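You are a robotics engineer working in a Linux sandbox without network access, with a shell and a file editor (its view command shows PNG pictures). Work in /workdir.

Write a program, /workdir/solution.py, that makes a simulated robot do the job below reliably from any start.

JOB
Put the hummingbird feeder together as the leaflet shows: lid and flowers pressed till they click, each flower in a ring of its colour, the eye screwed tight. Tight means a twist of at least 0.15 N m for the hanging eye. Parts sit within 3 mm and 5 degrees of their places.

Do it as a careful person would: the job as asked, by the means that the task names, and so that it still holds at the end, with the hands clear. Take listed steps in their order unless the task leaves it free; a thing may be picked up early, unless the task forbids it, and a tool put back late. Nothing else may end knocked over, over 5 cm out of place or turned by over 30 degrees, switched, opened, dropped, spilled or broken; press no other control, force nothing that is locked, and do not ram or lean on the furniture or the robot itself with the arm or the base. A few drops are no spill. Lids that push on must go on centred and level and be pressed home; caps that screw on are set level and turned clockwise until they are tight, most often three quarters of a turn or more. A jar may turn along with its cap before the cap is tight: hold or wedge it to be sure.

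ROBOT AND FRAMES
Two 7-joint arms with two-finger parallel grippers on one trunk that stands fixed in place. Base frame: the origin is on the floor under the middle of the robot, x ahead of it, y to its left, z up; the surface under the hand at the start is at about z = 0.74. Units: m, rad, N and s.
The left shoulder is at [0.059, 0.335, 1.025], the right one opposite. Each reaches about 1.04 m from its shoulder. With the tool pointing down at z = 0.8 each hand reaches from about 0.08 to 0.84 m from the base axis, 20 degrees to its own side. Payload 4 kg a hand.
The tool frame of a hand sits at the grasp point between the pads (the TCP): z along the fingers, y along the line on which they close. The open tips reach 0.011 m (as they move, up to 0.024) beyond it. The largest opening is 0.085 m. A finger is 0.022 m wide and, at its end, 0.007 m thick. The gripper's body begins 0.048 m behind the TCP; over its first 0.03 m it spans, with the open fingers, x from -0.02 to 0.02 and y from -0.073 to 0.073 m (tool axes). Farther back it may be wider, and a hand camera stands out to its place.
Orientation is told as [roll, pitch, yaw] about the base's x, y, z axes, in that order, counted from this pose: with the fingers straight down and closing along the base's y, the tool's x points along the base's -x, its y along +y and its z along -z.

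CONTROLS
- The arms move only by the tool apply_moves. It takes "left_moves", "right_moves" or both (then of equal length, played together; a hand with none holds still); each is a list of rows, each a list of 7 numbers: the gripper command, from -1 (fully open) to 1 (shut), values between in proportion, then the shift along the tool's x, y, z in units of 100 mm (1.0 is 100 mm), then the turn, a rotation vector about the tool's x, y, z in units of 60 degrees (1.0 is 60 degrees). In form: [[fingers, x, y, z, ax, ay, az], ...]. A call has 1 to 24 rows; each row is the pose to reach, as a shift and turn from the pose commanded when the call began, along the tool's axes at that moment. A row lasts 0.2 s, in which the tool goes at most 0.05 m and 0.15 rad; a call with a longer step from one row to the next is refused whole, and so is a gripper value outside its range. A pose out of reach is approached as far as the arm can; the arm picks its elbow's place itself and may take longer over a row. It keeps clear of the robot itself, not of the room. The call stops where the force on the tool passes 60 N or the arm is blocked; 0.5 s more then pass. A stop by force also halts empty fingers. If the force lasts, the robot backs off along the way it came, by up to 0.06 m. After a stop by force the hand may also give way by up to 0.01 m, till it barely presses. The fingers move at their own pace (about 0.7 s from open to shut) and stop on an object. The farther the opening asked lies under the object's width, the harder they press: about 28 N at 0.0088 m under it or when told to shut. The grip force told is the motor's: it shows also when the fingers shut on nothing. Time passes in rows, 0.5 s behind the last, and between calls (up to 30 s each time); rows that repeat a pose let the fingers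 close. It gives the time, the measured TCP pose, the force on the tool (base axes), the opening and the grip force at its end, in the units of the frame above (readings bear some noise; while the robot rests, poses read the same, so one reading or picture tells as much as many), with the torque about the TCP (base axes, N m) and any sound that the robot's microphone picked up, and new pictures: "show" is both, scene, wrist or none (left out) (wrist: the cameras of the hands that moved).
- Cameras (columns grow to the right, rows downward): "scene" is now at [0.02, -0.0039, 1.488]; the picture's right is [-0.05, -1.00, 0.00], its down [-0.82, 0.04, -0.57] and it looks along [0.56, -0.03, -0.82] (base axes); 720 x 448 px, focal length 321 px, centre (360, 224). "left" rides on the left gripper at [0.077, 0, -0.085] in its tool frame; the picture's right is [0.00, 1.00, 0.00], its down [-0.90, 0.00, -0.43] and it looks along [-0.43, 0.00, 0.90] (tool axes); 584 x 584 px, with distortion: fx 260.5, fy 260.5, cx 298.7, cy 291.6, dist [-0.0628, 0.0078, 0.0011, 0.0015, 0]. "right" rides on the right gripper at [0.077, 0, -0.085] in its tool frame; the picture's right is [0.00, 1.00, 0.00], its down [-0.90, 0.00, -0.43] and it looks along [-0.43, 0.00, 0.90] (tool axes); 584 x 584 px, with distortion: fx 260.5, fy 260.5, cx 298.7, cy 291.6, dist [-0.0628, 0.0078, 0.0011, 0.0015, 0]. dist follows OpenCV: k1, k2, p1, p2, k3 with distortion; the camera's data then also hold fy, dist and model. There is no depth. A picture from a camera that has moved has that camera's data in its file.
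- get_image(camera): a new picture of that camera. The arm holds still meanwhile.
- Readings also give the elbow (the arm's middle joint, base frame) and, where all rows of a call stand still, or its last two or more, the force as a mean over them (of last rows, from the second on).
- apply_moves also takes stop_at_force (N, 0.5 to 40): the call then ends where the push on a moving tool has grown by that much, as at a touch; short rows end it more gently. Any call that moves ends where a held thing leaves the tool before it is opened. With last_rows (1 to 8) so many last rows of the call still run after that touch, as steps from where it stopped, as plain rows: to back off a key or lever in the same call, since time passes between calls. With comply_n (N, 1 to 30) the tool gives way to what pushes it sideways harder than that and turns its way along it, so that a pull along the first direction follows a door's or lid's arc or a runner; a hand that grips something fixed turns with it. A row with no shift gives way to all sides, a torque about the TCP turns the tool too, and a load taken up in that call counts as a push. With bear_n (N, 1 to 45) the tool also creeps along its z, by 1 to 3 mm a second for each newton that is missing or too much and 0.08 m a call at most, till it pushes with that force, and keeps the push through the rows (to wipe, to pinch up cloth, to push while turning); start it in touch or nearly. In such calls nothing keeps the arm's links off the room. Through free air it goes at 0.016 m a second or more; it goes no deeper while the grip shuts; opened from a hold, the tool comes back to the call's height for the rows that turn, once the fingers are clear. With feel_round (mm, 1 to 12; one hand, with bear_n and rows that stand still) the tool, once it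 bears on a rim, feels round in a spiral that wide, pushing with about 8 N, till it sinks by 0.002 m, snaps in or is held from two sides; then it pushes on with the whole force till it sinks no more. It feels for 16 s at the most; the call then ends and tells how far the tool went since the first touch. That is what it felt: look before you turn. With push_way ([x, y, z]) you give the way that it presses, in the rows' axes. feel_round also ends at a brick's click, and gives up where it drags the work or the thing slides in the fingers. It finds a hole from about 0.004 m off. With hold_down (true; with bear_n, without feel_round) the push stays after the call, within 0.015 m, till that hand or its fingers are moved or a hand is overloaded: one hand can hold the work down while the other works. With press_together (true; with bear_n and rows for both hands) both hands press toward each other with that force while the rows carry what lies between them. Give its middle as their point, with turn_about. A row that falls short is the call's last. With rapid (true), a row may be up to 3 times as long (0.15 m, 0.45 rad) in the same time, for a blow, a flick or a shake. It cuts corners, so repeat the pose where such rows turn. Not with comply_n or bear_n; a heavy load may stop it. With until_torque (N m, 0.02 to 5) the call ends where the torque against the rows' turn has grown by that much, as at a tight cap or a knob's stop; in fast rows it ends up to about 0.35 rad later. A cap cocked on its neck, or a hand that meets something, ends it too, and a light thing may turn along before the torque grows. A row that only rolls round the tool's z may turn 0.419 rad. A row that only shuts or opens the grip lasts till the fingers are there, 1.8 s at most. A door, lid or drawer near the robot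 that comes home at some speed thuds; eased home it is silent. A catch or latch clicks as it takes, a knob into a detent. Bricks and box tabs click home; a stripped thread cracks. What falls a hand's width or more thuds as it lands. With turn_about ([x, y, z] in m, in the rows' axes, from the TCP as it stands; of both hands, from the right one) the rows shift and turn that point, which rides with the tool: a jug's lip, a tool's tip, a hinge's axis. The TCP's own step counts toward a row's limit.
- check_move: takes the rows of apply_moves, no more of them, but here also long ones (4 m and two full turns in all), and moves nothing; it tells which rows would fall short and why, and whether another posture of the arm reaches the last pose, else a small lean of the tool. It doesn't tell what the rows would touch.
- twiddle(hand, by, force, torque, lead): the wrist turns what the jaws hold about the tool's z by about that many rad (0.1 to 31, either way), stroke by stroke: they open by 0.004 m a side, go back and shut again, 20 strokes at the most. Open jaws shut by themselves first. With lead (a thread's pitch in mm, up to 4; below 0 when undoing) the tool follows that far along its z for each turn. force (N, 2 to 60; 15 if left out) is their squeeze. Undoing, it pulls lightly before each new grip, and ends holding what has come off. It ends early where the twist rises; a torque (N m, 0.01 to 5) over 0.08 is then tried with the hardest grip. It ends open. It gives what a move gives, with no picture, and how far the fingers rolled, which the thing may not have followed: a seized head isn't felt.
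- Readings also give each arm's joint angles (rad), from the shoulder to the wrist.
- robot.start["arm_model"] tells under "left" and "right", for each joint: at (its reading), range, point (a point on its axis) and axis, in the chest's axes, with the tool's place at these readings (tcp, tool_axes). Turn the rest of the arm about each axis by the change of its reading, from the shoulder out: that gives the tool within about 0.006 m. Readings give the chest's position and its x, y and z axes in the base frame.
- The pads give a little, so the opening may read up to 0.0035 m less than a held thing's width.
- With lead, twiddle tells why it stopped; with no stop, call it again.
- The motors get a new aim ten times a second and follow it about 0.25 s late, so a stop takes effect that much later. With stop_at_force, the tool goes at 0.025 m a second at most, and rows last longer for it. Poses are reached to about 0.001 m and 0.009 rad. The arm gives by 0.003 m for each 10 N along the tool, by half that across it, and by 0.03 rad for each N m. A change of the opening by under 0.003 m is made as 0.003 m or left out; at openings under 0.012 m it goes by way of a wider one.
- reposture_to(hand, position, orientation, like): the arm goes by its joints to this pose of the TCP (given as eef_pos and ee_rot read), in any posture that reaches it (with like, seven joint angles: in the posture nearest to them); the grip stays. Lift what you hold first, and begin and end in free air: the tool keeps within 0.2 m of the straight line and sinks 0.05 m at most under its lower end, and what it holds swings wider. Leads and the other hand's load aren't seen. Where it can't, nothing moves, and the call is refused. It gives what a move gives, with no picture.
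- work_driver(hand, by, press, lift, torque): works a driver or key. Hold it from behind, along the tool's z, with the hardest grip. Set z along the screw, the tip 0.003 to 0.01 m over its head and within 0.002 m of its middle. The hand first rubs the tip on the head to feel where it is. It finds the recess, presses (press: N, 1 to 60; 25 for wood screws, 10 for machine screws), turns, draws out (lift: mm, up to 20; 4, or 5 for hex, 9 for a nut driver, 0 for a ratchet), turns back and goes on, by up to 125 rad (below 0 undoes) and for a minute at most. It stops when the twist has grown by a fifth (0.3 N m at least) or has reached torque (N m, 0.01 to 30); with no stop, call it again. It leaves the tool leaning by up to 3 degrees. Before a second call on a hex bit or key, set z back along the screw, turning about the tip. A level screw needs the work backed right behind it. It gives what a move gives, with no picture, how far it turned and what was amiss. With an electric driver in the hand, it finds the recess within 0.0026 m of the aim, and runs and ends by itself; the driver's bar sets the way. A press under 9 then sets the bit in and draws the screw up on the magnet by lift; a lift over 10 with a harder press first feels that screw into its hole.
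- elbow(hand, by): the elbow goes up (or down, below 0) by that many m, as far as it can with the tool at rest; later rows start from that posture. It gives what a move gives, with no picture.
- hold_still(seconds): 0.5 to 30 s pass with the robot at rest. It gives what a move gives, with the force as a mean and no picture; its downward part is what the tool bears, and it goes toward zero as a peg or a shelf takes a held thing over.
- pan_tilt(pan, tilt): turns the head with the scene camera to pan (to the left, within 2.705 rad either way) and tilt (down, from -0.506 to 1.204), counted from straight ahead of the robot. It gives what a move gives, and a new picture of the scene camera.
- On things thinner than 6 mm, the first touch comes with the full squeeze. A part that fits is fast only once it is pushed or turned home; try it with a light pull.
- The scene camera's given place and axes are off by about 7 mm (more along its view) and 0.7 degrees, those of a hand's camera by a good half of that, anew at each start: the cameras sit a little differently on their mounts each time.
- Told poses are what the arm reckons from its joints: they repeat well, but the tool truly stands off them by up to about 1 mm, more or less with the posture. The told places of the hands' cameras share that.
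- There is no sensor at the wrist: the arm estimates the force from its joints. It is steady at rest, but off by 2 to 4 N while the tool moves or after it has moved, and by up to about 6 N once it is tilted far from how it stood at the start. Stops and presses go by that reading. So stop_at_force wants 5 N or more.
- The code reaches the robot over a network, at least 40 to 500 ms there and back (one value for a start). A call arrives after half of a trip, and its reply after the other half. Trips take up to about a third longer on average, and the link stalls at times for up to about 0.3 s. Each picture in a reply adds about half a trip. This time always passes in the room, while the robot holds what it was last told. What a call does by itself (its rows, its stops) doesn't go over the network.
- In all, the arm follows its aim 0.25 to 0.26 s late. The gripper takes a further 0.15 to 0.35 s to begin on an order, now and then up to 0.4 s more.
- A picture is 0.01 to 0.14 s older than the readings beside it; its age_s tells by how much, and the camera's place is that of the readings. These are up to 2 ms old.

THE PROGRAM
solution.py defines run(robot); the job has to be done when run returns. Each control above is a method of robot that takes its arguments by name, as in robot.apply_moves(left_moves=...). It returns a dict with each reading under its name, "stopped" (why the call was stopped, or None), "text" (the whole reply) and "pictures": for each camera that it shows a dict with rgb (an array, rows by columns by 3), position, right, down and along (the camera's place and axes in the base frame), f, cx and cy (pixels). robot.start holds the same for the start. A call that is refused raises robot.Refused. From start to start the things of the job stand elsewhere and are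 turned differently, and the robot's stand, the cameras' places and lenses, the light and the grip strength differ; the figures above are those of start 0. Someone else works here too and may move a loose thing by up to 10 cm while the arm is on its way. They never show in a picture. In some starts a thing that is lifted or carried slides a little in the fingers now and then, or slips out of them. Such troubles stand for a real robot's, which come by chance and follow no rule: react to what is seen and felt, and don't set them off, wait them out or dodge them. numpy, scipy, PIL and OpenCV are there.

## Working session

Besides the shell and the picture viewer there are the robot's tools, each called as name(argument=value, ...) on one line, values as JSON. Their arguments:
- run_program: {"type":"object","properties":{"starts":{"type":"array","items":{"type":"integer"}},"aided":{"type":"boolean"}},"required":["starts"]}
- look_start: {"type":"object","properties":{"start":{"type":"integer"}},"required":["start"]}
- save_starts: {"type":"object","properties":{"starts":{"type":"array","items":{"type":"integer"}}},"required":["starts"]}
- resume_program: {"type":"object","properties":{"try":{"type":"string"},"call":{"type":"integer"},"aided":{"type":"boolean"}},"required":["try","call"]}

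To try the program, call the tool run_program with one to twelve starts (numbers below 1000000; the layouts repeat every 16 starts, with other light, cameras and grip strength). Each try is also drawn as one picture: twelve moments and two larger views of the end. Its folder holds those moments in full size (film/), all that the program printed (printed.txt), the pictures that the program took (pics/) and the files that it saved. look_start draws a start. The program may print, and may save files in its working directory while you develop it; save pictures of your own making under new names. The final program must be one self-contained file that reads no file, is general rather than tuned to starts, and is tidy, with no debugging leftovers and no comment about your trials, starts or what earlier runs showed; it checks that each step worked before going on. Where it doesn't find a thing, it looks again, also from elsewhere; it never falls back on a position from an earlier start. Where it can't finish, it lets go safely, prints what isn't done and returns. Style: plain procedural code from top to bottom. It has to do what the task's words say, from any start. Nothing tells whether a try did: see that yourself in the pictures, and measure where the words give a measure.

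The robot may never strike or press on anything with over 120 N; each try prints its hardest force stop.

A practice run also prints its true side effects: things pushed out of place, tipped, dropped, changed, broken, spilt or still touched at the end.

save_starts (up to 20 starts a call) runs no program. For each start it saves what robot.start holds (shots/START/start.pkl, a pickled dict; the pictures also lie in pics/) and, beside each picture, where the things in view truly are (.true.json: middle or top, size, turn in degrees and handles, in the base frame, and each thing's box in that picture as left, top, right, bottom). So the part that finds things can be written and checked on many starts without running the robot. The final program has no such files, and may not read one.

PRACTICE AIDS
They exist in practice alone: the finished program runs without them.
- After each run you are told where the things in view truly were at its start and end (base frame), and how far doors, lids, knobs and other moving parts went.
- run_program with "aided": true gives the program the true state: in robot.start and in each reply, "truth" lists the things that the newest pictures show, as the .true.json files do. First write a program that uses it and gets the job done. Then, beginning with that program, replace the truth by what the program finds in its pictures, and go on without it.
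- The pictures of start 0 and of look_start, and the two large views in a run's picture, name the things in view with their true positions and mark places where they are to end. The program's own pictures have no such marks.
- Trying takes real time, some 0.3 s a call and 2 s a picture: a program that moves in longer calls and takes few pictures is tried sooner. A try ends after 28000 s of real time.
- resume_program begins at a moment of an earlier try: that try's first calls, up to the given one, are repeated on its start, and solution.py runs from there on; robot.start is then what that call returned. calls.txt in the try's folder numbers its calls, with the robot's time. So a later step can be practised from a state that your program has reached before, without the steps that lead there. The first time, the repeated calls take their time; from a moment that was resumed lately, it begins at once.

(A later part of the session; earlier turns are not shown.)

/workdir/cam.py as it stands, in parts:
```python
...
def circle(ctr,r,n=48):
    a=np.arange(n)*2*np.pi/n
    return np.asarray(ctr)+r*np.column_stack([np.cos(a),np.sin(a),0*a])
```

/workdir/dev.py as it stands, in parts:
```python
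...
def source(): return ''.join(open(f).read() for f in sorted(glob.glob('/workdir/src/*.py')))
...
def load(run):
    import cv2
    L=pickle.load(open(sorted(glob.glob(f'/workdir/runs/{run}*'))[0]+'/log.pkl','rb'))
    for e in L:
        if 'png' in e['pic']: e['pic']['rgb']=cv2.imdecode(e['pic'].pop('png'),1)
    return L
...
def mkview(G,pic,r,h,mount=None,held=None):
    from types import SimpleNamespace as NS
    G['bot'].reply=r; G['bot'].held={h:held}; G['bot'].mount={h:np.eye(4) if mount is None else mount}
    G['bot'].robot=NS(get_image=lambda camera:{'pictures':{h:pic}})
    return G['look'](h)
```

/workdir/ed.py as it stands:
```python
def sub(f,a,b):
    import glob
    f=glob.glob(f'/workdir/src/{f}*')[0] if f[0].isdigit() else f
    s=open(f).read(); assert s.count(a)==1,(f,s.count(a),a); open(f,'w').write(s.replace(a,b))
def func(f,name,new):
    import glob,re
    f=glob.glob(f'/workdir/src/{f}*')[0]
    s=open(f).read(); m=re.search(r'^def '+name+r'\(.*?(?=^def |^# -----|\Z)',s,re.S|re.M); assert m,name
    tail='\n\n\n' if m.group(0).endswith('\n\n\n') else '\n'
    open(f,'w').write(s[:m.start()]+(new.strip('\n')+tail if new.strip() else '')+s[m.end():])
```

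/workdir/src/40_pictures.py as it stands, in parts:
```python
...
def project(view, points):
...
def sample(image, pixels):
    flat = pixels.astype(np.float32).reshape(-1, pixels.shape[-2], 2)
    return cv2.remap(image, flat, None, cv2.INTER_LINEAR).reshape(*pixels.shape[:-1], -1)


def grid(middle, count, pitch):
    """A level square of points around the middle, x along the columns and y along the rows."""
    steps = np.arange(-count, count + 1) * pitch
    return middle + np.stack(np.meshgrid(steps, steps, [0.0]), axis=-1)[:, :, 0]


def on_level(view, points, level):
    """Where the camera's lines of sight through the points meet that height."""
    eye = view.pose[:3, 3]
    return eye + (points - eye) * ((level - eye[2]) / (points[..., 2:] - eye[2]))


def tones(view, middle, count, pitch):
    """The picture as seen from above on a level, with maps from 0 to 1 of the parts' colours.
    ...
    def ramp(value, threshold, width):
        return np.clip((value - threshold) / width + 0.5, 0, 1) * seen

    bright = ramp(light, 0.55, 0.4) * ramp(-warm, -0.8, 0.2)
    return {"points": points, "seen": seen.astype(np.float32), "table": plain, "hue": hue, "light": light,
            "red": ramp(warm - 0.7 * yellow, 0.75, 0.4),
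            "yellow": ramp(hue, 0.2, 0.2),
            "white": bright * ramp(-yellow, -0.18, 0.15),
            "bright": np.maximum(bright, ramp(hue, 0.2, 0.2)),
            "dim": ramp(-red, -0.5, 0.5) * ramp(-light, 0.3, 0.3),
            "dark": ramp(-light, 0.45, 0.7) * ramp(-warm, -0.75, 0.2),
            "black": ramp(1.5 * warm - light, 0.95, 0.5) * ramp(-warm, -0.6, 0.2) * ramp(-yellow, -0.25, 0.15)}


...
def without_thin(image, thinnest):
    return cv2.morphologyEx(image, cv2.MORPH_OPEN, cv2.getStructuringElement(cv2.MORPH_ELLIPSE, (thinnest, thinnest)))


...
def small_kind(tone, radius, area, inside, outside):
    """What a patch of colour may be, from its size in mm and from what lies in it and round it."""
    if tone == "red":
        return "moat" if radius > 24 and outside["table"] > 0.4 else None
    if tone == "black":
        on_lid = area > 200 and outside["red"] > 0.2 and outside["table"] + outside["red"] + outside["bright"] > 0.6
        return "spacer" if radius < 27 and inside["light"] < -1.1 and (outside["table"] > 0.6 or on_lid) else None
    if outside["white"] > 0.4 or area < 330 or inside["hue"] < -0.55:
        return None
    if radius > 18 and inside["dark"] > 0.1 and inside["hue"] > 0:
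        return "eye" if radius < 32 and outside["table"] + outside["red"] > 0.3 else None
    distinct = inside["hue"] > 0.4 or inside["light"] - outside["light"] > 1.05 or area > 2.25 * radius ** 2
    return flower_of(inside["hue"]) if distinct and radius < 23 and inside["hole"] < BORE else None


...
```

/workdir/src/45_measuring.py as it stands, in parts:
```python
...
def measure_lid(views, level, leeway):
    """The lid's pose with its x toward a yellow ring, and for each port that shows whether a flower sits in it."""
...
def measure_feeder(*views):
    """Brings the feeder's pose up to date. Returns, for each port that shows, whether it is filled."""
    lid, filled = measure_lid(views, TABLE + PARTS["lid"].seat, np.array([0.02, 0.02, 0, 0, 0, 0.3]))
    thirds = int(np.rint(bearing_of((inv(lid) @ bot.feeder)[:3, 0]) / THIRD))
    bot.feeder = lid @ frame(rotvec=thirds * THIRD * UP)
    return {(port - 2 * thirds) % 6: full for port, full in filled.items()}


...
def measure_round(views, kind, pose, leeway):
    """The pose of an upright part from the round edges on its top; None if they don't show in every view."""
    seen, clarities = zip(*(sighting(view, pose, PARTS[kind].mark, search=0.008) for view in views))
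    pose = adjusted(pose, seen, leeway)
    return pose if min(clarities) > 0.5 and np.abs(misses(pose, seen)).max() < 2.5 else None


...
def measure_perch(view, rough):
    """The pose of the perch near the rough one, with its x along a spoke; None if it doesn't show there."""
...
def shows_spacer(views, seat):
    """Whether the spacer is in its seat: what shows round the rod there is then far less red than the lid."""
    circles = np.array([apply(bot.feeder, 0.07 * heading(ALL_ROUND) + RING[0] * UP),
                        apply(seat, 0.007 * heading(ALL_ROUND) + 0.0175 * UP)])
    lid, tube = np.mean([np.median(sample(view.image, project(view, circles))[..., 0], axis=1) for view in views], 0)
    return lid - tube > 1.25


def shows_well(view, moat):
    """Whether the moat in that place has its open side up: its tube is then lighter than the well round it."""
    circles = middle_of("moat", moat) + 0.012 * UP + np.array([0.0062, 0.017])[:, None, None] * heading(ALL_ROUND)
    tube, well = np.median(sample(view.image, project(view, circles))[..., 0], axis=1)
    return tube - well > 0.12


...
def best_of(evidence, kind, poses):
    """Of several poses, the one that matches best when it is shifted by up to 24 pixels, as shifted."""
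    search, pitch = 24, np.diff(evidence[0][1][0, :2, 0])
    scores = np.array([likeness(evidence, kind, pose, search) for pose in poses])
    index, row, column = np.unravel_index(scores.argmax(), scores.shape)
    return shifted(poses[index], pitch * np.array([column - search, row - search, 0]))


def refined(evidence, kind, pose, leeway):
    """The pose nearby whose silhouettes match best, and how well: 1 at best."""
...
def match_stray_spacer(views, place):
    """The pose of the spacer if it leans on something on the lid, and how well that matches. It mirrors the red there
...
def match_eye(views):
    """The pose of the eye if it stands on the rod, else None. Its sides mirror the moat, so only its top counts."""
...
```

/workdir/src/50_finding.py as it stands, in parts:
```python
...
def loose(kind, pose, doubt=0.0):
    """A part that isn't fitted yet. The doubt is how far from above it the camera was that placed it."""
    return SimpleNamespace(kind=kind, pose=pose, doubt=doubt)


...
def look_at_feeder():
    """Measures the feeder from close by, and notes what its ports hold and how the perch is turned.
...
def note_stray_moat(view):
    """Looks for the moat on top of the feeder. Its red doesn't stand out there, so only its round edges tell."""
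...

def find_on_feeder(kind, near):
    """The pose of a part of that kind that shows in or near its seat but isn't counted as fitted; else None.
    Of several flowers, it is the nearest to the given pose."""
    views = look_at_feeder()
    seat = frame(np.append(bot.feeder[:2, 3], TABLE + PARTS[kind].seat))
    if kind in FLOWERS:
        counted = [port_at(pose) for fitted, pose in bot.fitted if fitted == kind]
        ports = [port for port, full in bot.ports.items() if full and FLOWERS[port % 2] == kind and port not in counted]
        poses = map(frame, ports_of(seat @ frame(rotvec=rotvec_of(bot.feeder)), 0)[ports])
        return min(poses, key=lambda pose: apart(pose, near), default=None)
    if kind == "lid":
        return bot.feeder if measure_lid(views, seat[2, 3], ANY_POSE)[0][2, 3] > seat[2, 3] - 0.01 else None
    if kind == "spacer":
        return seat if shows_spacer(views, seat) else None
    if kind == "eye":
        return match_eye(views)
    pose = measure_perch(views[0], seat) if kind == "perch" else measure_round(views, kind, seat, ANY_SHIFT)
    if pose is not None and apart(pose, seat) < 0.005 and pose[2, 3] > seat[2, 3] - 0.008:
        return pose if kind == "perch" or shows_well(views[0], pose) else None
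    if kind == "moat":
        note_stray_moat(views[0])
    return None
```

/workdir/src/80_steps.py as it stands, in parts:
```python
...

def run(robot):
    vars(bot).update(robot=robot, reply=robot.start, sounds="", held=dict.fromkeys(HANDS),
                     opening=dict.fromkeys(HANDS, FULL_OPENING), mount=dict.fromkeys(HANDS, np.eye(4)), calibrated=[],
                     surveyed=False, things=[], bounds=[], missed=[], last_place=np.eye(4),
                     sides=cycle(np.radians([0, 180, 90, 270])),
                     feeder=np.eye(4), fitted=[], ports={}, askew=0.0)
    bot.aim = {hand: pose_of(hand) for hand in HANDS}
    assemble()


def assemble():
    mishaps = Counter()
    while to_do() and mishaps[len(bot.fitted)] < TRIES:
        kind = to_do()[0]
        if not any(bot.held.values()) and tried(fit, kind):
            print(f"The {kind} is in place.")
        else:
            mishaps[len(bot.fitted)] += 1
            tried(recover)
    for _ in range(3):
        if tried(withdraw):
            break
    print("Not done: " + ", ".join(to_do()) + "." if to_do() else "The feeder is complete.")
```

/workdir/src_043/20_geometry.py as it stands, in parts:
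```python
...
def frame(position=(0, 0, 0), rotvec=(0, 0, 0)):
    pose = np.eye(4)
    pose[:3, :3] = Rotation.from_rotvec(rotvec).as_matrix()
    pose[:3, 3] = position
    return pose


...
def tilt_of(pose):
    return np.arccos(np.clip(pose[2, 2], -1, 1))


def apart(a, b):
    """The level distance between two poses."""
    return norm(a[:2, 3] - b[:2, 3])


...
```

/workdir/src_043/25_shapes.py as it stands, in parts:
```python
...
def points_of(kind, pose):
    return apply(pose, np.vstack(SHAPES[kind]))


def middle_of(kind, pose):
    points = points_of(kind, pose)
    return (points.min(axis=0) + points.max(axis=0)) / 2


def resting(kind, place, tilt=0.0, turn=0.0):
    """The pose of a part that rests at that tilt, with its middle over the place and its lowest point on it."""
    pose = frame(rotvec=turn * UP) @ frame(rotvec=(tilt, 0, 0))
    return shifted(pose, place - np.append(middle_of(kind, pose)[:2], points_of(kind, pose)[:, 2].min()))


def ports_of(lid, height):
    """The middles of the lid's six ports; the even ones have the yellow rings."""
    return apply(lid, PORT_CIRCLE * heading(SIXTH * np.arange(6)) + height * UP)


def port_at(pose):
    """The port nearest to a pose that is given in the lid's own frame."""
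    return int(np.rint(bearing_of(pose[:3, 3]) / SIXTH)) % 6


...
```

View /workdir/pics/a.png

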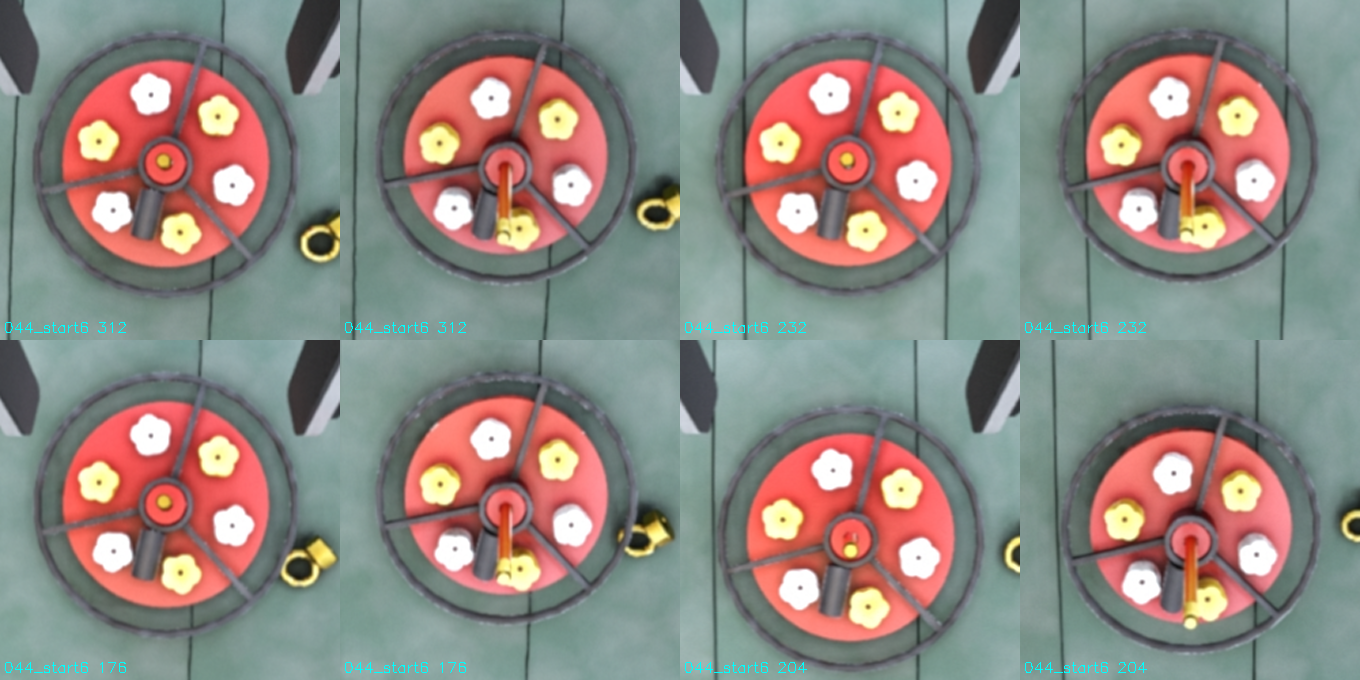

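```bash
cd /workdir && grep -n -A8 -B12 "#268 " runs/044_start12/log.txt | cut -c1-190; sed -n 264,272p runs/044_start12/calls.txt; python3 - <<'E'
import pickle
T=pickle.load(open('/workdir/runs/044_start12/trace.pkl','rb'))
for t in T:
    if 264<=t[0]<=272: print(t[0],t[3]['left_eef_pos'],t[3]['left_ee_rot'])
E
grep -B8 "press True" runs/044_start15/log.txt | head -12 | cut -c1-170;  grep -B8 "press True" runs/044_start6/log.txt | head -10 | cut -c1-170; grep strokes runs/044_start1[25]/log.txt
```

```text
25-== #147 t=333 lid
26-  survey  [('dish', 0.34, 0.69), ('lid', 0.54, 0.0), ('perch', 0.44, -0.23), ('yellow', 0.72, -0.05), ('yellow', 0.78, -0.07), ('eye', 0.66, -0.32), ('spacer', 0.64, -0.23), ('moat', 0.75
27-Trouble: the dish isn't where it was.
28-== #176 t=414 lid
29-  survey  [('dish', 0.34, 0.69), ('lid', 0.54, 0.0), ('perch', 0.44, -0.23), ('spacer', 0.6, -0.43), ('yellow', 0.72, -0.05), ('yellow', 0.78, -0.07), ('eye', 0.66, -0.32), ('spacer', 0.6
30-Trouble: the dish isn't where it was.
31-== #204 t=488 lid
32-  survey  [('dish', 0.34, 0.69), ('lid', 0.54, -0.0), ('perch', 0.44, -0.23), ('spacer', 0.6, -0.44), ('yellow', 0.78, -0.07), ('eye', 0.66, -0.32), ('yellow', 0.72, -0.05), ('spacer', 0.
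33-Trouble: the dish isn't where it was.
34-== #232 t=563 lid
35-  survey  [('lid', 0.54, 0.0), ('perch', 0.44, -0.23), ('spacer', 0.65, -0.23), ('spacer', 0.6, -0.44), ('yellow', 0.72, -0.05), ('yellow', 0.78, -0.07), ('eye', 0.66, -0.32), ('moat', 0.
36-  on feeder lid at [0.53  0.01  0.778] tilt 0 turn -45 000000
37:    #268 658.3 apply l p [0.5322, 0.0093, 0.8177] F [-0.4, 0.5, 0.2] w 0.0207 0.0 {'stop_at_force': 7} stopped in row 18 (left hand): FORCE {'heard': 'snap'}
38-  press True
39-The lid is in place.
40-== #270 t=662 yellow flower
41-  mount right [ 3.3 -0.4 13.1] [-0.7  3.3  4.2]
42-     match yellow flower 0.998 tilt 0 z 0.7413
43-     match white flower 0.899 tilt 0 z 0.7414
44-     match eye 0.861 tilt 0 z 0.7400
45-  examine True yellow flower at [ 0.718 -0.063  0.752] tilt 0 turn 0
264 650.0 s apply_moves
265 651.3 s apply_moves
266 652.5 s apply_moves
267 653.8 s apply_moves
268 658.3 s apply_moves
269 660.2 s apply_moves
270 661.9 s apply_moves
271 663.1 s apply_moves
272 664.8 s apply_moves
264 [0.5317, 0.0106, 0.9195] [0.005, 0.351, -3.14]
265 [0.5313, 0.0098, 0.8965] [0.004, 0.349, -3.14]
266 [0.5314, 0.0098, 0.8966] [0.005, 0.351, -3.14]
267 [0.5314, 0.0098, 0.8966] [0.005, 0.351, -3.14]
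268 [0.5322, 0.0093, 0.8177] [-0.004, 0.349, 3.14]
269 [0.5325, 0.0093, 0.817] [0.001, 0.356, -3.14]
270 [0.5323, 0.012, 0.9034] [0.0, 0.348, -3.141]
271 [0.5323, 0.0113, 0.9198] [0.0, 0.348, -3.141]
272 [0.5321, 0.0109, 1.0003] [0.0, 0.348, -3.141]
  aim left b-120 l38 dish at [0.432 0.112 0.8  ] tilt 0 turn 0
  DROP ('lid', 'rod', 0.22313725349469393) [0.4366 0.1213 0.8772]
Trouble: the lid slipped out of the left hand.
== #151 t=326 lid
  survey  [('lid', 0.43, 0.11), ('perch', 0.51, -0.17), ('eye', 0.7, -0.15), ('moat', 0.73, -0.07), ('yellow', 0.62, 0.21), ('white ', 0.73, 0.13), ('yellow', 0.57, 0.09)
  on feeder lid at [0.432 0.112 0.778] tilt 0 turn 45 000000
    #188 419.8 apply l p [0.4335, 0.1132, 0.8166] F [-0.5, -0.2, 2.3] w 0.0207 0.2 {'stop_at_force': 7} stopped in row 18 (left hand): FORCE {'heard': 'snap'}
    #189 421.6 apply l p [0.4337, 0.1115, 0.817] F [0.8, -1.7, 3.8] w 0.0143 0.4 {'stop_at_force': 32.0} stopped in row 5 (left hand): FORCE 
  press True
--
  held perch at [0.463 0.216 0.9  ] tilt 0 turn -45 moved [0.9 1.  0. ]
  aim left b-104 l38 lid at [0.434 0.113 0.778] tilt 0 turn 45
  aim left b44 l38 dish at [0.474 0.146 0.8  ] tilt 0 turn 0
  DROP ('lid', 'rod', 0.565364554785227) [0.4633 0.1367 0.8451]
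Trouble: the lid slipped out of the left hand.
== #196 t=423 lid
  survey  [('lid', 0.48, 0.13), ('perch', 0.51, -0.08), ('spacer', 0.74, 0.09), ('moat', 0.76, -0.2), ('white ', 0.69, 0.2), ('yellow', 0.77, 0.19), ('white ', 0.79, 0.14
  on feeder lid at [0.473 0.146 0.778] tilt 0 turn 45 000000
    #237 529.9 apply l p [0.4758, 0.1467, 0.8164] F [0.1, -0.7, 4.1] w 0.0211 0.5 {'stop_at_force': 7} stopped in row 18 (left hand): FORCE 
    #238 532.3 apply l p [0.4758, 0.1467, 0.8162] F [-4.0, 1.9, 33.1] w 0.018 8.8 {'stop_at_force': 32.0}  {'heard': 'snap'}
  press True
--
runs/044_start12/log.txt:  strokes 11 STOP 0.00 0.10 0.15 0.22 0.13 0.08 0.05 0.02 0.04 |0.13 |0.03 |0.25 |-0.04 |-0.07 |0.11 |-0.08 |0.15 |0.01 |0.01 STOP -0.15 0.38 0.53 0.52 0.50 0.64 w 0.0059
runs/044_start15/log.txt:  strokes 13 |-0.30 |-0.21 |-0.18 |-0.26 |-0.19 |-0.07 |-0.25 |-0.26 |-0.21 |-0.21 |-0.11 |-0.01 STOP -0.38 0.12 0.15 0.22 0.27 0.18 w 0.0059
```

```bash
cd /workdir && cat > t_stray3.py <<'E'
import sys,cv2
from dev import *
exec(source())
for run_ in sys.argv[1:]:
    L=load(run_); idx=[i for i,e in enumerate(L) if e['tag'] in('confirm spacer','confirm perch')]
    for i in idx[1::2][:4]:
        vs=[mkview(globals(),e['pic'],e['r'],e['h'],e.get('mount')) for e in (L[i],L[i-1])]
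        bot.feeder=L[i]['feeder']
        try: measure_feeder(vs[0])
        except Trouble: continue
        t=time.time()
        p,s=max((match_stray_spacer(vs,pl) for pl in ports_of(bot.feeder@frame(rotvec=SIXTH/2*UP),0)),key=lambda f:f[1])
        print(run_,i,L[i]['tag'],'%.2f'%s,'r %.3f'%apart(frame(middle_of('spacer',p)),bot.feeder),middle_of('spacer',p),'tilt %.0f'%np.degrees(tilt_of(p)),'%.1f'%(time.time()-t))
E
python3 t_stray3.py 044_start6 044_start12 044_start15; ls -d runs/042*; for r in runs/042*; do grep -l "planned.*spacer" $r/log.txt; done
```

```text
044_start6 131 confirm perch 0.70 r 0.091 [0.5433 0.0855 0.7735] tilt 127 1.2
044_start6 133 confirm perch 0.72 r 0.092 [0.5408 0.0823 0.773 ] tilt 130 1.2
044_start6 146 confirm spacer 0.68 r 0.088 [0.5404 0.0874 0.7796] tilt 104 1.2
044_start6 148 confirm spacer 0.69 r 0.093 [0.5415 0.0819 0.7702] tilt 106 1.2
044_start12 172 confirm perch 0.69 r 0.089 [ 0.6189 -0.0112  0.7761] tilt 64 1.3
044_start12 185 confirm spacer 0.71 r 0.028 [0.5305 0.0432 0.7983] tilt 31 1.3
044_start12 198 confirm spacer 0.66 r 0.083 [ 0.5475 -0.0661  0.789 ] tilt 71 1.3
044_start15 117 confirm perch 0.67 r 0.025 [0.4424 0.1362 0.7971] tilt 28 1.3
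044_start15 119 confirm perch 0.64 r 0.024 [0.4384 0.1367 0.7968] tilt 27 1.2
044_start15 132 confirm spacer 0.74 r 0.086 [0.5202 0.1099 0.7817] tilt 68 1.2
044_start15 134 confirm spacer 0.70 r 0.086 [0.5203 0.1066 0.7814] tilt 133 1.2
runs/042_start0
runs/042_start1
runs/042_start10
runs/042_start11
runs/042_start2
runs/042_start3
runs/042_start4
runs/042_start5
runs/042_start6
runs/042_start7
runs/042_start8
runs/042_start9
runs/042_start0/log.txt
runs/042_start8/log.txt
```

```bash
cd /workdir && cat > t_stray4.py <<'E'
import sys,cv2
from dev import *
exec(source())
ims=[]
for run_,i in (('044_start6',146),('044_start12',185),('044_start15',132),('042_start0',None),('042_start8',None)):
    L=load(run_)
    if i is None: i=[i for i,e in enumerate(L) if e['tag']=='confirm spacer'][-1]
    vs=[mkview(globals(),e['pic'],e['r'],e['h'],e.get('mount')) for e in (L[i],L[i-1])]
    bot.feeder=L[i]['feeder']; measure_feeder(vs[0]); row=[]
    for v,e in zip(vs,(L[i],L[i-1])):
        c=np.append(bot.feeder[:2,3],LID_TOP+.009); m=tones(v,c,110,.001)
        px=project(v,m['points']); im=sample(e['pic']['rgb'],px)[...,::-1]
        R=sample(v.image,px)[...,0]
        on=norm((on_level(v,m['points'],LID_TOP)-bot.feeder[:3,3])[...,:2],axis=2)<0.074
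        d=np.median(R[on])-R
        ev=np.clip((d-1.0)/.5+.5,0,1)*on
        row+=[im,cv2.cvtColor(np.uint8(ev*255),8),cv2.cvtColor(np.uint8(without_thin(np.float32(ev),11)*255),8)]
    ims.append(np.hstack(row))
cv2.imwrite('pics/a.png',np.vstack(ims))
E
python3 t_stray4.py
```

```text
(no output)
```

View /workdir/pics/a.png

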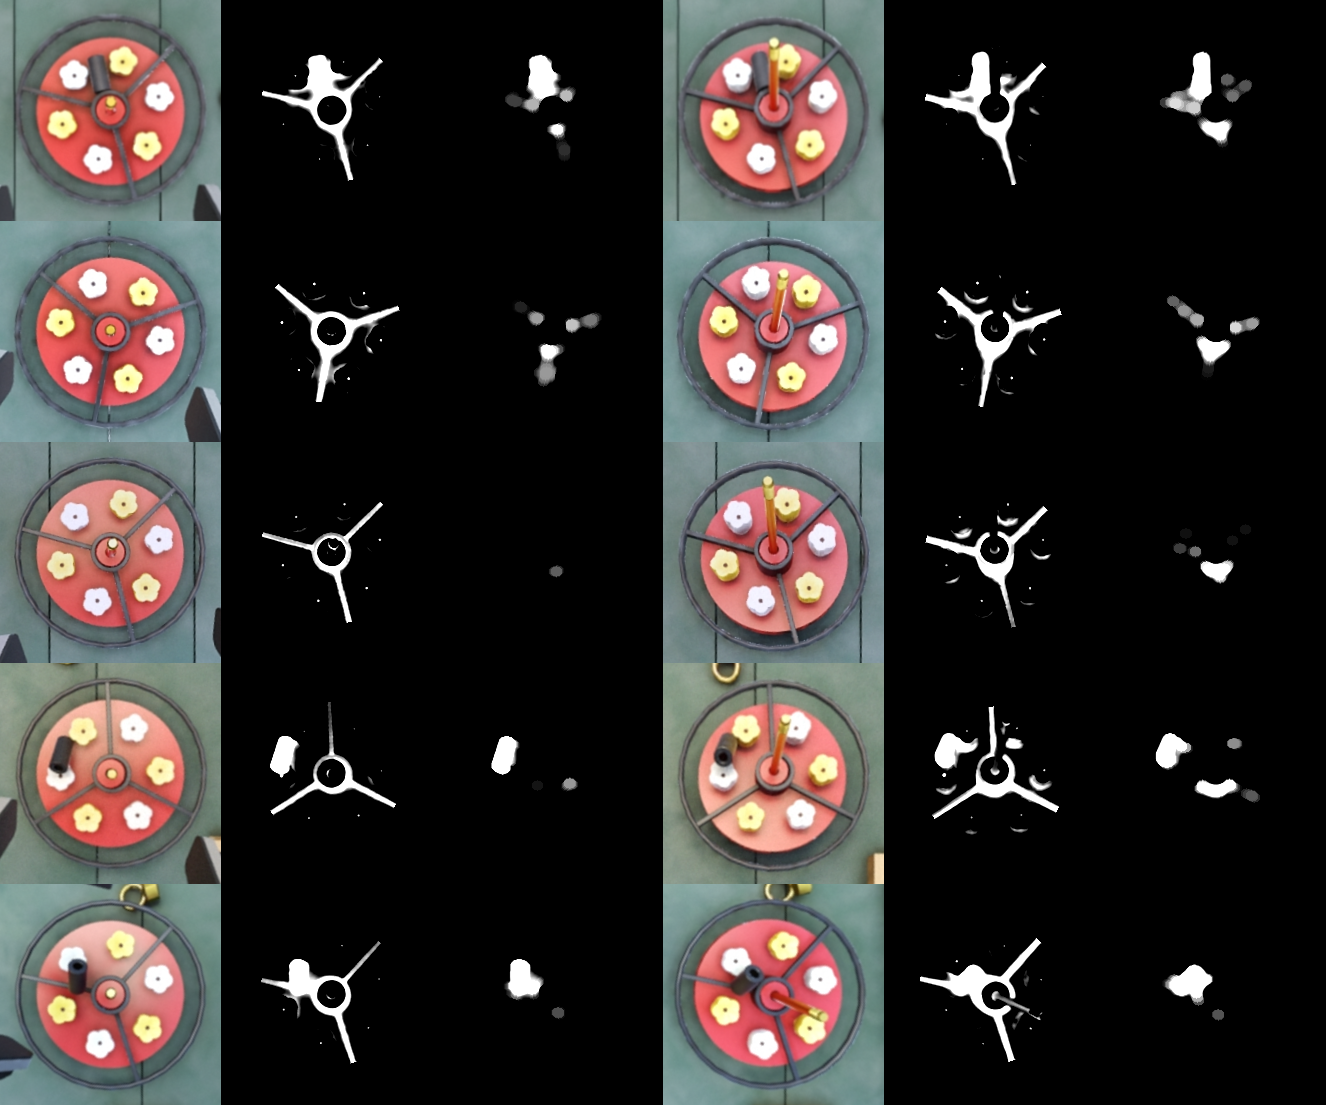

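```bash
cd /workdir && python3 - <<'E'
from ed import *
func('45','match_stray_spacer','''
def dark_on_lid(view):
    """A level grid over the feeder, and how clearly something dark and thicker than the perch lies at each point."""
    points = grid(np.append(bot.feeder[:2, 3], LID_TOP + 0.012), 135, 0.001)
    red = sample(view.image, project(view, points))[..., 0]
    on_lid = norm((on_level(view, points, LID_TOP) - bot.feeder[:3, 3])[..., :2], axis=2) < LARGE["lid"].outer
    return points, without_thin(np.float32(np.clip(2 * (np.median(red[on_lid]) - red - 1.1), 0, 1) * on_lid), 13)


def match_stray_spacer(views, place):
    """The pose of the spacer if it lies on the lid or leans on something there, and how well that matches."""
    evidence = [(view, *dark_on_lid(view)) for view in views]
    poses = [resting("spacer", np.append(place[:2], LID_TOP), tilt, turn)
             for tilt, turn in product((0.5, 1, 1.5), ALL_ROUND)]
    return refined(evidence, "spacer", best_of(evidence, "spacer", poses), np.array([0.002] * 3 + [0.2] * 3))
''')
sub('40','''            "dim": ramp(-red, -0.5, 0.5) * ramp(-light, 0.3, 0.3),
''','')
sub('40','''        on_lid = area > 200 and outside["red"] > 0.2 and outside["table"] + outside["red"] + outside["bright"] > 0.6
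        return "spacer" if radius < 27 and inside["light"] < -1.1 and (outside["table"] > 0.6 or on_lid) else None
''','''        partly_red = area > 200 and outside["red"] > 0.2 and outside["table"] + outside["red"] > 0.6
        return "spacer" if radius < 27 and inside["light"] < -1.1 and (outside["table"] > 0.6 or partly_red) else None
''')
sub('50','''def find_on_feeder(kind, near):''','''def note_stray_spacer(view):
    """Looks for the spacer on top of the feeder."""
    points, dark = dark_on_lid(view)
    dark = cv2.GaussianBlur(dark, (0, 0), 6)
    if dark.max() > 0.7:
        bot.things.append(loose("spacer", resting("spacer", points.reshape(-1, 3)[dark.argmax()] - 0.012 * UP)))


def find_on_feeder(kind, near):''')
sub('50','''    if kind == "spacer":
        return seat if shows_spacer(views, seat) else None
''','''    if kind == "spacer":
        return seat if shows_spacer(views, seat) else note_stray_spacer(views[0])
''')
E
cat > t_stray5.py <<'E'
import sys,cv2
from dev import *
exec(source())
ims=[]
for run_ in sys.argv[1:]:
    L=load(run_); idx=[i for i,e in enumerate(L) if e['tag'] in('confirm spacer','confirm perch')]; out=[]; n=0
    for i in idx[1::2]:
        vs=[mkview(globals(),e['pic'],e['r'],e['h'],e.get('mount')) for e in (L[i],L[i-1])]
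        bot.feeder=L[i]['feeder']
        try: measure_feeder(vs[0])
        except Trouble: continue
        if apart(vs[0].pose,bot.feeder)>.02: continue
        seat=frame(np.append(bot.feeder[:2,3],TABLE+.05))
        if shows_spacer(vs,seat): continue
        pts,d=dark_on_lid(vs[0]); d=cv2.GaussianBlur(d,(0,0),6); out.append('%.2f'%d.max())
        if d.max()>.6:
            p,s=match_stray_spacer(vs,pts.reshape(-1,3)[d.argmax()]); out[-1]+='(%.2f t%.0f z%.3f)'%(s,np.degrees(tilt_of(p)),middle_of('spacer',p)[2]); n+=1
            if n<3:
              for v,e in zip(vs,(L[i],L[i-1])):
                u=project(v,middle_of('spacer',p)); R=45
                im=cv2.resize(cv2.getRectSubPix(e['pic']['rgb'],(2*R,2*R),tuple(map(float,u)))[:,:,::-1],(270,270),interpolation=cv2.INTER_CUBIC)
                for q in project(v,points_of('spacer',p)): cv2.circle(im,tuple(map(int,(q-u+R)*3)),1,(255,255,0),-1)
                ims.append(im)
    print(run_,*out)
while len(ims)%4: ims.append(ims[0]*0)
cv2.imwrite('pics/a.png',np.vstack([np.hstack(ims[i:i+4]) for i in range(0,len(ims),4)]))
E
python3 t_stray5.py 044_start6 044_start12 044_start15 042_start0 042_start8 041_start{0,1,2,3,4,5,6,7,8,9,10,11} 2>&1 | cut -c1-200
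```

```text
044_start6 0.12 0.97(0.78 t76 z0.789) 0.97(0.85 t77 z0.789) 0.96(0.80 t72 z0.789) 0.97(0.82 t75 z0.789) 0.97(0.86 t73 z0.790) 0.77(0.86 t79 z0.788) 0.96(0.88 t73 z0.789)
044_start12 0.11 0.23
044_start15 0.00 0.00
042_start0 0.00 0.00 0.00 0.85(0.94 t44 z0.794) 0.86(0.91 t47 z0.793) 0.87(0.95 t45 z0.793) 0.85(0.94 t48 z0.793) 0.85(0.94 t46 z0.793)
042_start8 0.00 0.96(0.88 t31 z0.797) 0.95(0.89 t30 z0.795) 0.86(0.89 t28 z0.797) 0.93(0.89 t28 z0.798) 0.89(0.92 t28 z0.797)
041_start0 0.00 0.00
041_start1 0.37 0.15
041_start2 0.00 0.00 0.00
041_start3 0.00
041_start4 0.00 0.00
041_start5 0.00 0.00
041_start6 0.03
041_start7 0.12 0.12
041_start8 0.00 0.00
041_start9 0.00 0.00 0.00 0.00
041_start10 0.00 0.00
041_start11 0.00 0.00
```

View /workdir/pics/a.png

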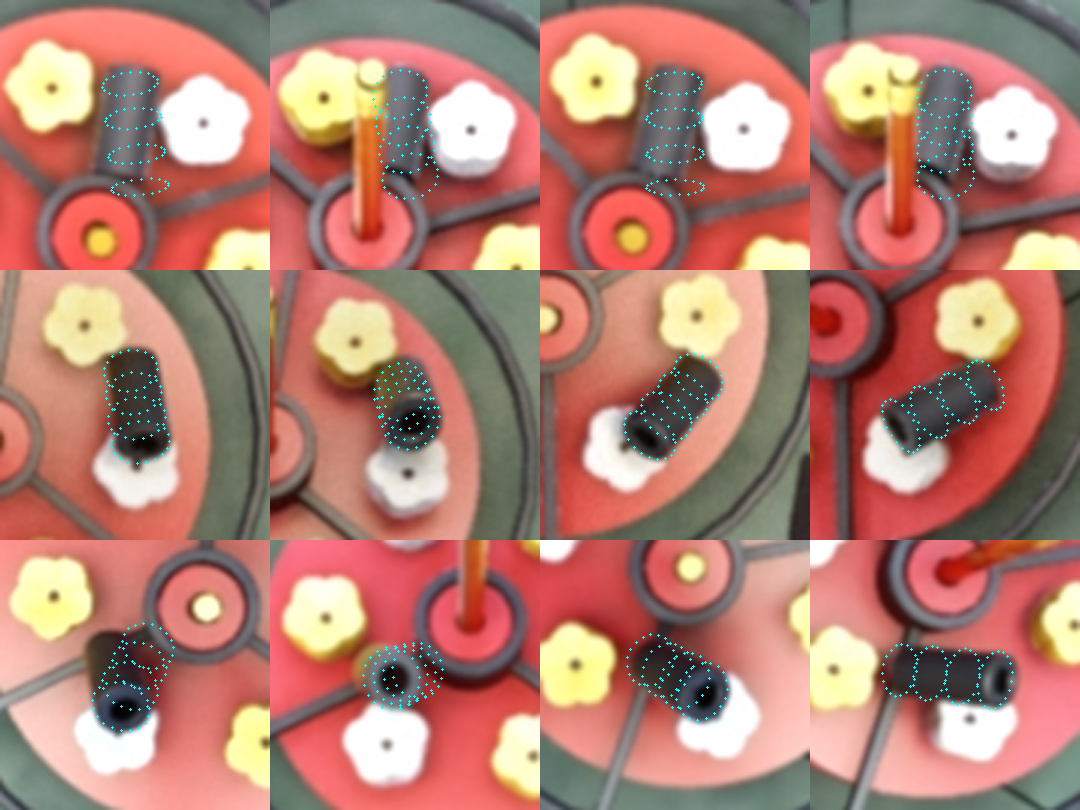

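```bash
cd /workdir && python3 - <<'E'
from ed import *
func('50','find_on_feeder','''
def shown_in_seat(views, kind):
    """The pose of the lid, perch, spacer, moat or eye if it shows on the rod, in or near its seat; else None."""
    seat = frame(np.append(bot.feeder[:2, 3], TABLE + PARTS[kind].seat))
    if kind == "lid":
        return bot.feeder if measure_lid(views, seat[2, 3], ANY_POSE)[0][2, 3] > seat[2, 3] - 0.01 else None
    if kind == "spacer":
        return seat if shows_spacer(views, seat) else None
    if kind == "eye":
        return match_eye(views)
    pose = measure_perch(views[0], seat) if kind == "perch" else measure_round(views, kind, seat, ANY_SHIFT)
    if pose is None or apart(pose, seat) > 0.005 or pose[2, 3] < seat[2, 3] - 0.008:
        return None
    return pose if kind == "perch" or shows_well(views[0], pose) else None


def find_on_feeder(kind, near):
    """The pose of a part of that kind that shows in or near its seat but isn't counted as fitted; else None.
    Of several flowers, it is the nearest to the given pose."""
    views = look_at_feeder()
    if kind in FLOWERS:
        counted = [port_at(pose) for fitted, pose in bot.fitted if fitted == kind]
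        ports = [port for port, full in bot.ports.items() if full and FLOWERS[port % 2] == kind and port not in counted]
        poses = map(frame, ports_of(bot.feeder, FLOWER["seat"] - PARTS["lid"].seat)[ports])
        return min(poses, key=lambda pose: apart(pose, near), default=None)
    pose = shown_in_seat(views, kind)
    if pose is None and kind == "spacer":
        note_stray_spacer(views[0])
    if pose is None and kind == "moat":
        note_stray_moat(views[0])
    return pose
''')
s=open('src/80_steps.py').read()
i=s.index('def run(robot):'); j=s.index('def assemble():')
s=s[:i]+s[j:].rstrip('\n').replace('def assemble():\n','def assemble():\n    """Goes through the leaflet\'s steps, and tries a step again after a mishap."""\n')+'\n\n\n'+s[i:j].rstrip('\n')+'\n'
open('src/80_steps.py','w').write(s)
E
cat > lint.py <<'E'
import ast,re
from dev import source
s=source(); t=ast.parse(s)
names=[n.id for n in ast.walk(t) if isinstance(n,ast.Name) and isinstance(n.ctx,ast.Load)]
for n in t.body:
    ds=[n.name] if isinstance(n,(ast.FunctionDef,ast.ClassDef)) else [x.id for tt in n.targets for x in ast.walk(tt) if isinstance(x,ast.Name)] if isinstance(n,ast.Assign) else [a.asname or a.name for a in n.names] if isinstance(n,(ast.Import,ast.ImportFrom)) else []
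    for d in ds:
        if d not in names: print('unused',d)
    if isinstance(n,ast.FunctionDef):
        L={x.id for x in ast.walk(n) if isinstance(x,ast.Name) and isinstance(x.ctx,ast.Load)}
        S={x.id for x in ast.walk(n) if isinstance(x,ast.Name) and isinstance(x.ctx,ast.Store)}|{a.arg for a in n.args.args}
        if S-L-{'_'}: print(n.name,'unused local',S-L-{'_'})
import builtins
G={}; exec(s,G)
allS={x.id for x in ast.walk(t) if isinstance(x,ast.Name) and isinstance(x.ctx,ast.Store)}|{a.arg for x in ast.walk(t) if isinstance(x,ast.arguments) for a in x.args+[y for y in(x.vararg,x.kwarg) if y]}|{x.name for x in ast.walk(t) if isinstance(x,(ast.FunctionDef,ast.ExceptHandler))}
print('undefined',{n for n in names if n not in G and n not in allS and not hasattr(builtins,n)})
print('lines',s.count('\n'),'long',[i for i,l in enumerate(s.split('\n')) if len(l)>120], 'blank runs',len(re.findall(r'\n{4,}',s)))
E
python3 lint.py; tail -28 src/80_steps.py
cat > rod.py <<'E'
def SETUP(rng):
    u=lambda a,b:float(rng.uniform(a,b))
    G['DROPS']=[('lid','over',u(.025,.075),u(-1.5,1.5)),('lid','rod',u(.1,.8)),('spacer','over',u(.015,.06),u(-1.5,1.5)),('spacer','over',u(.015,.06),u(-1.5,1.5)),('moat','over',u(.02,.08),u(-1.5,1.5))]
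    print('planned',G['DROPS'])
E
./res.sh none "UNTIL=10;DEV_TRIES=7;exec(open('/workdir/rod.py').read())"
```

```text
unused run
undefined {'floor'}
lines 1935 long [] blank runs 0
            let_go(hand)
        park(hand)


def assemble():
    """Goes through the leaflet's steps, and tries a step again after a mishap."""
    mishaps = Counter()
    while to_do() and mishaps[len(bot.fitted)] < TRIES:
        kind = to_do()[0]
        if not any(bot.held.values()) and tried(fit, kind):
            print(f"The {kind} is in place.")
        else:
            mishaps[len(bot.fitted)] += 1
            tried(recover)
    for _ in range(3):
        if tried(withdraw):
            break
    print("Not done: " + ", ".join(to_do()) + "." if to_do() else "The feeder is complete.")


def run(robot):
    vars(bot).update(robot=robot, reply=robot.start, sounds="", held=dict.fromkeys(HANDS),
                     opening=dict.fromkeys(HANDS, FULL_OPENING), mount=dict.fromkeys(HANDS, np.eye(4)), calibrated=[],
                     surveyed=False, things=[], bounds=[], missed=[], last_place=np.eye(4),
                     sides=cycle(np.radians([0, 180, 90, 270])),
                     feeder=np.eye(4), fitted=[], ports={}, askew=0.0)
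    bot.aim = {hand: pose_of(hand) for hand in HANDS}
    assemble()
RESUME=None
UNTIL=10;DEV_TRIES=7;exec(open('/workdir/rod.py').read())
exec(open('/workdir/driver.py').read())
```

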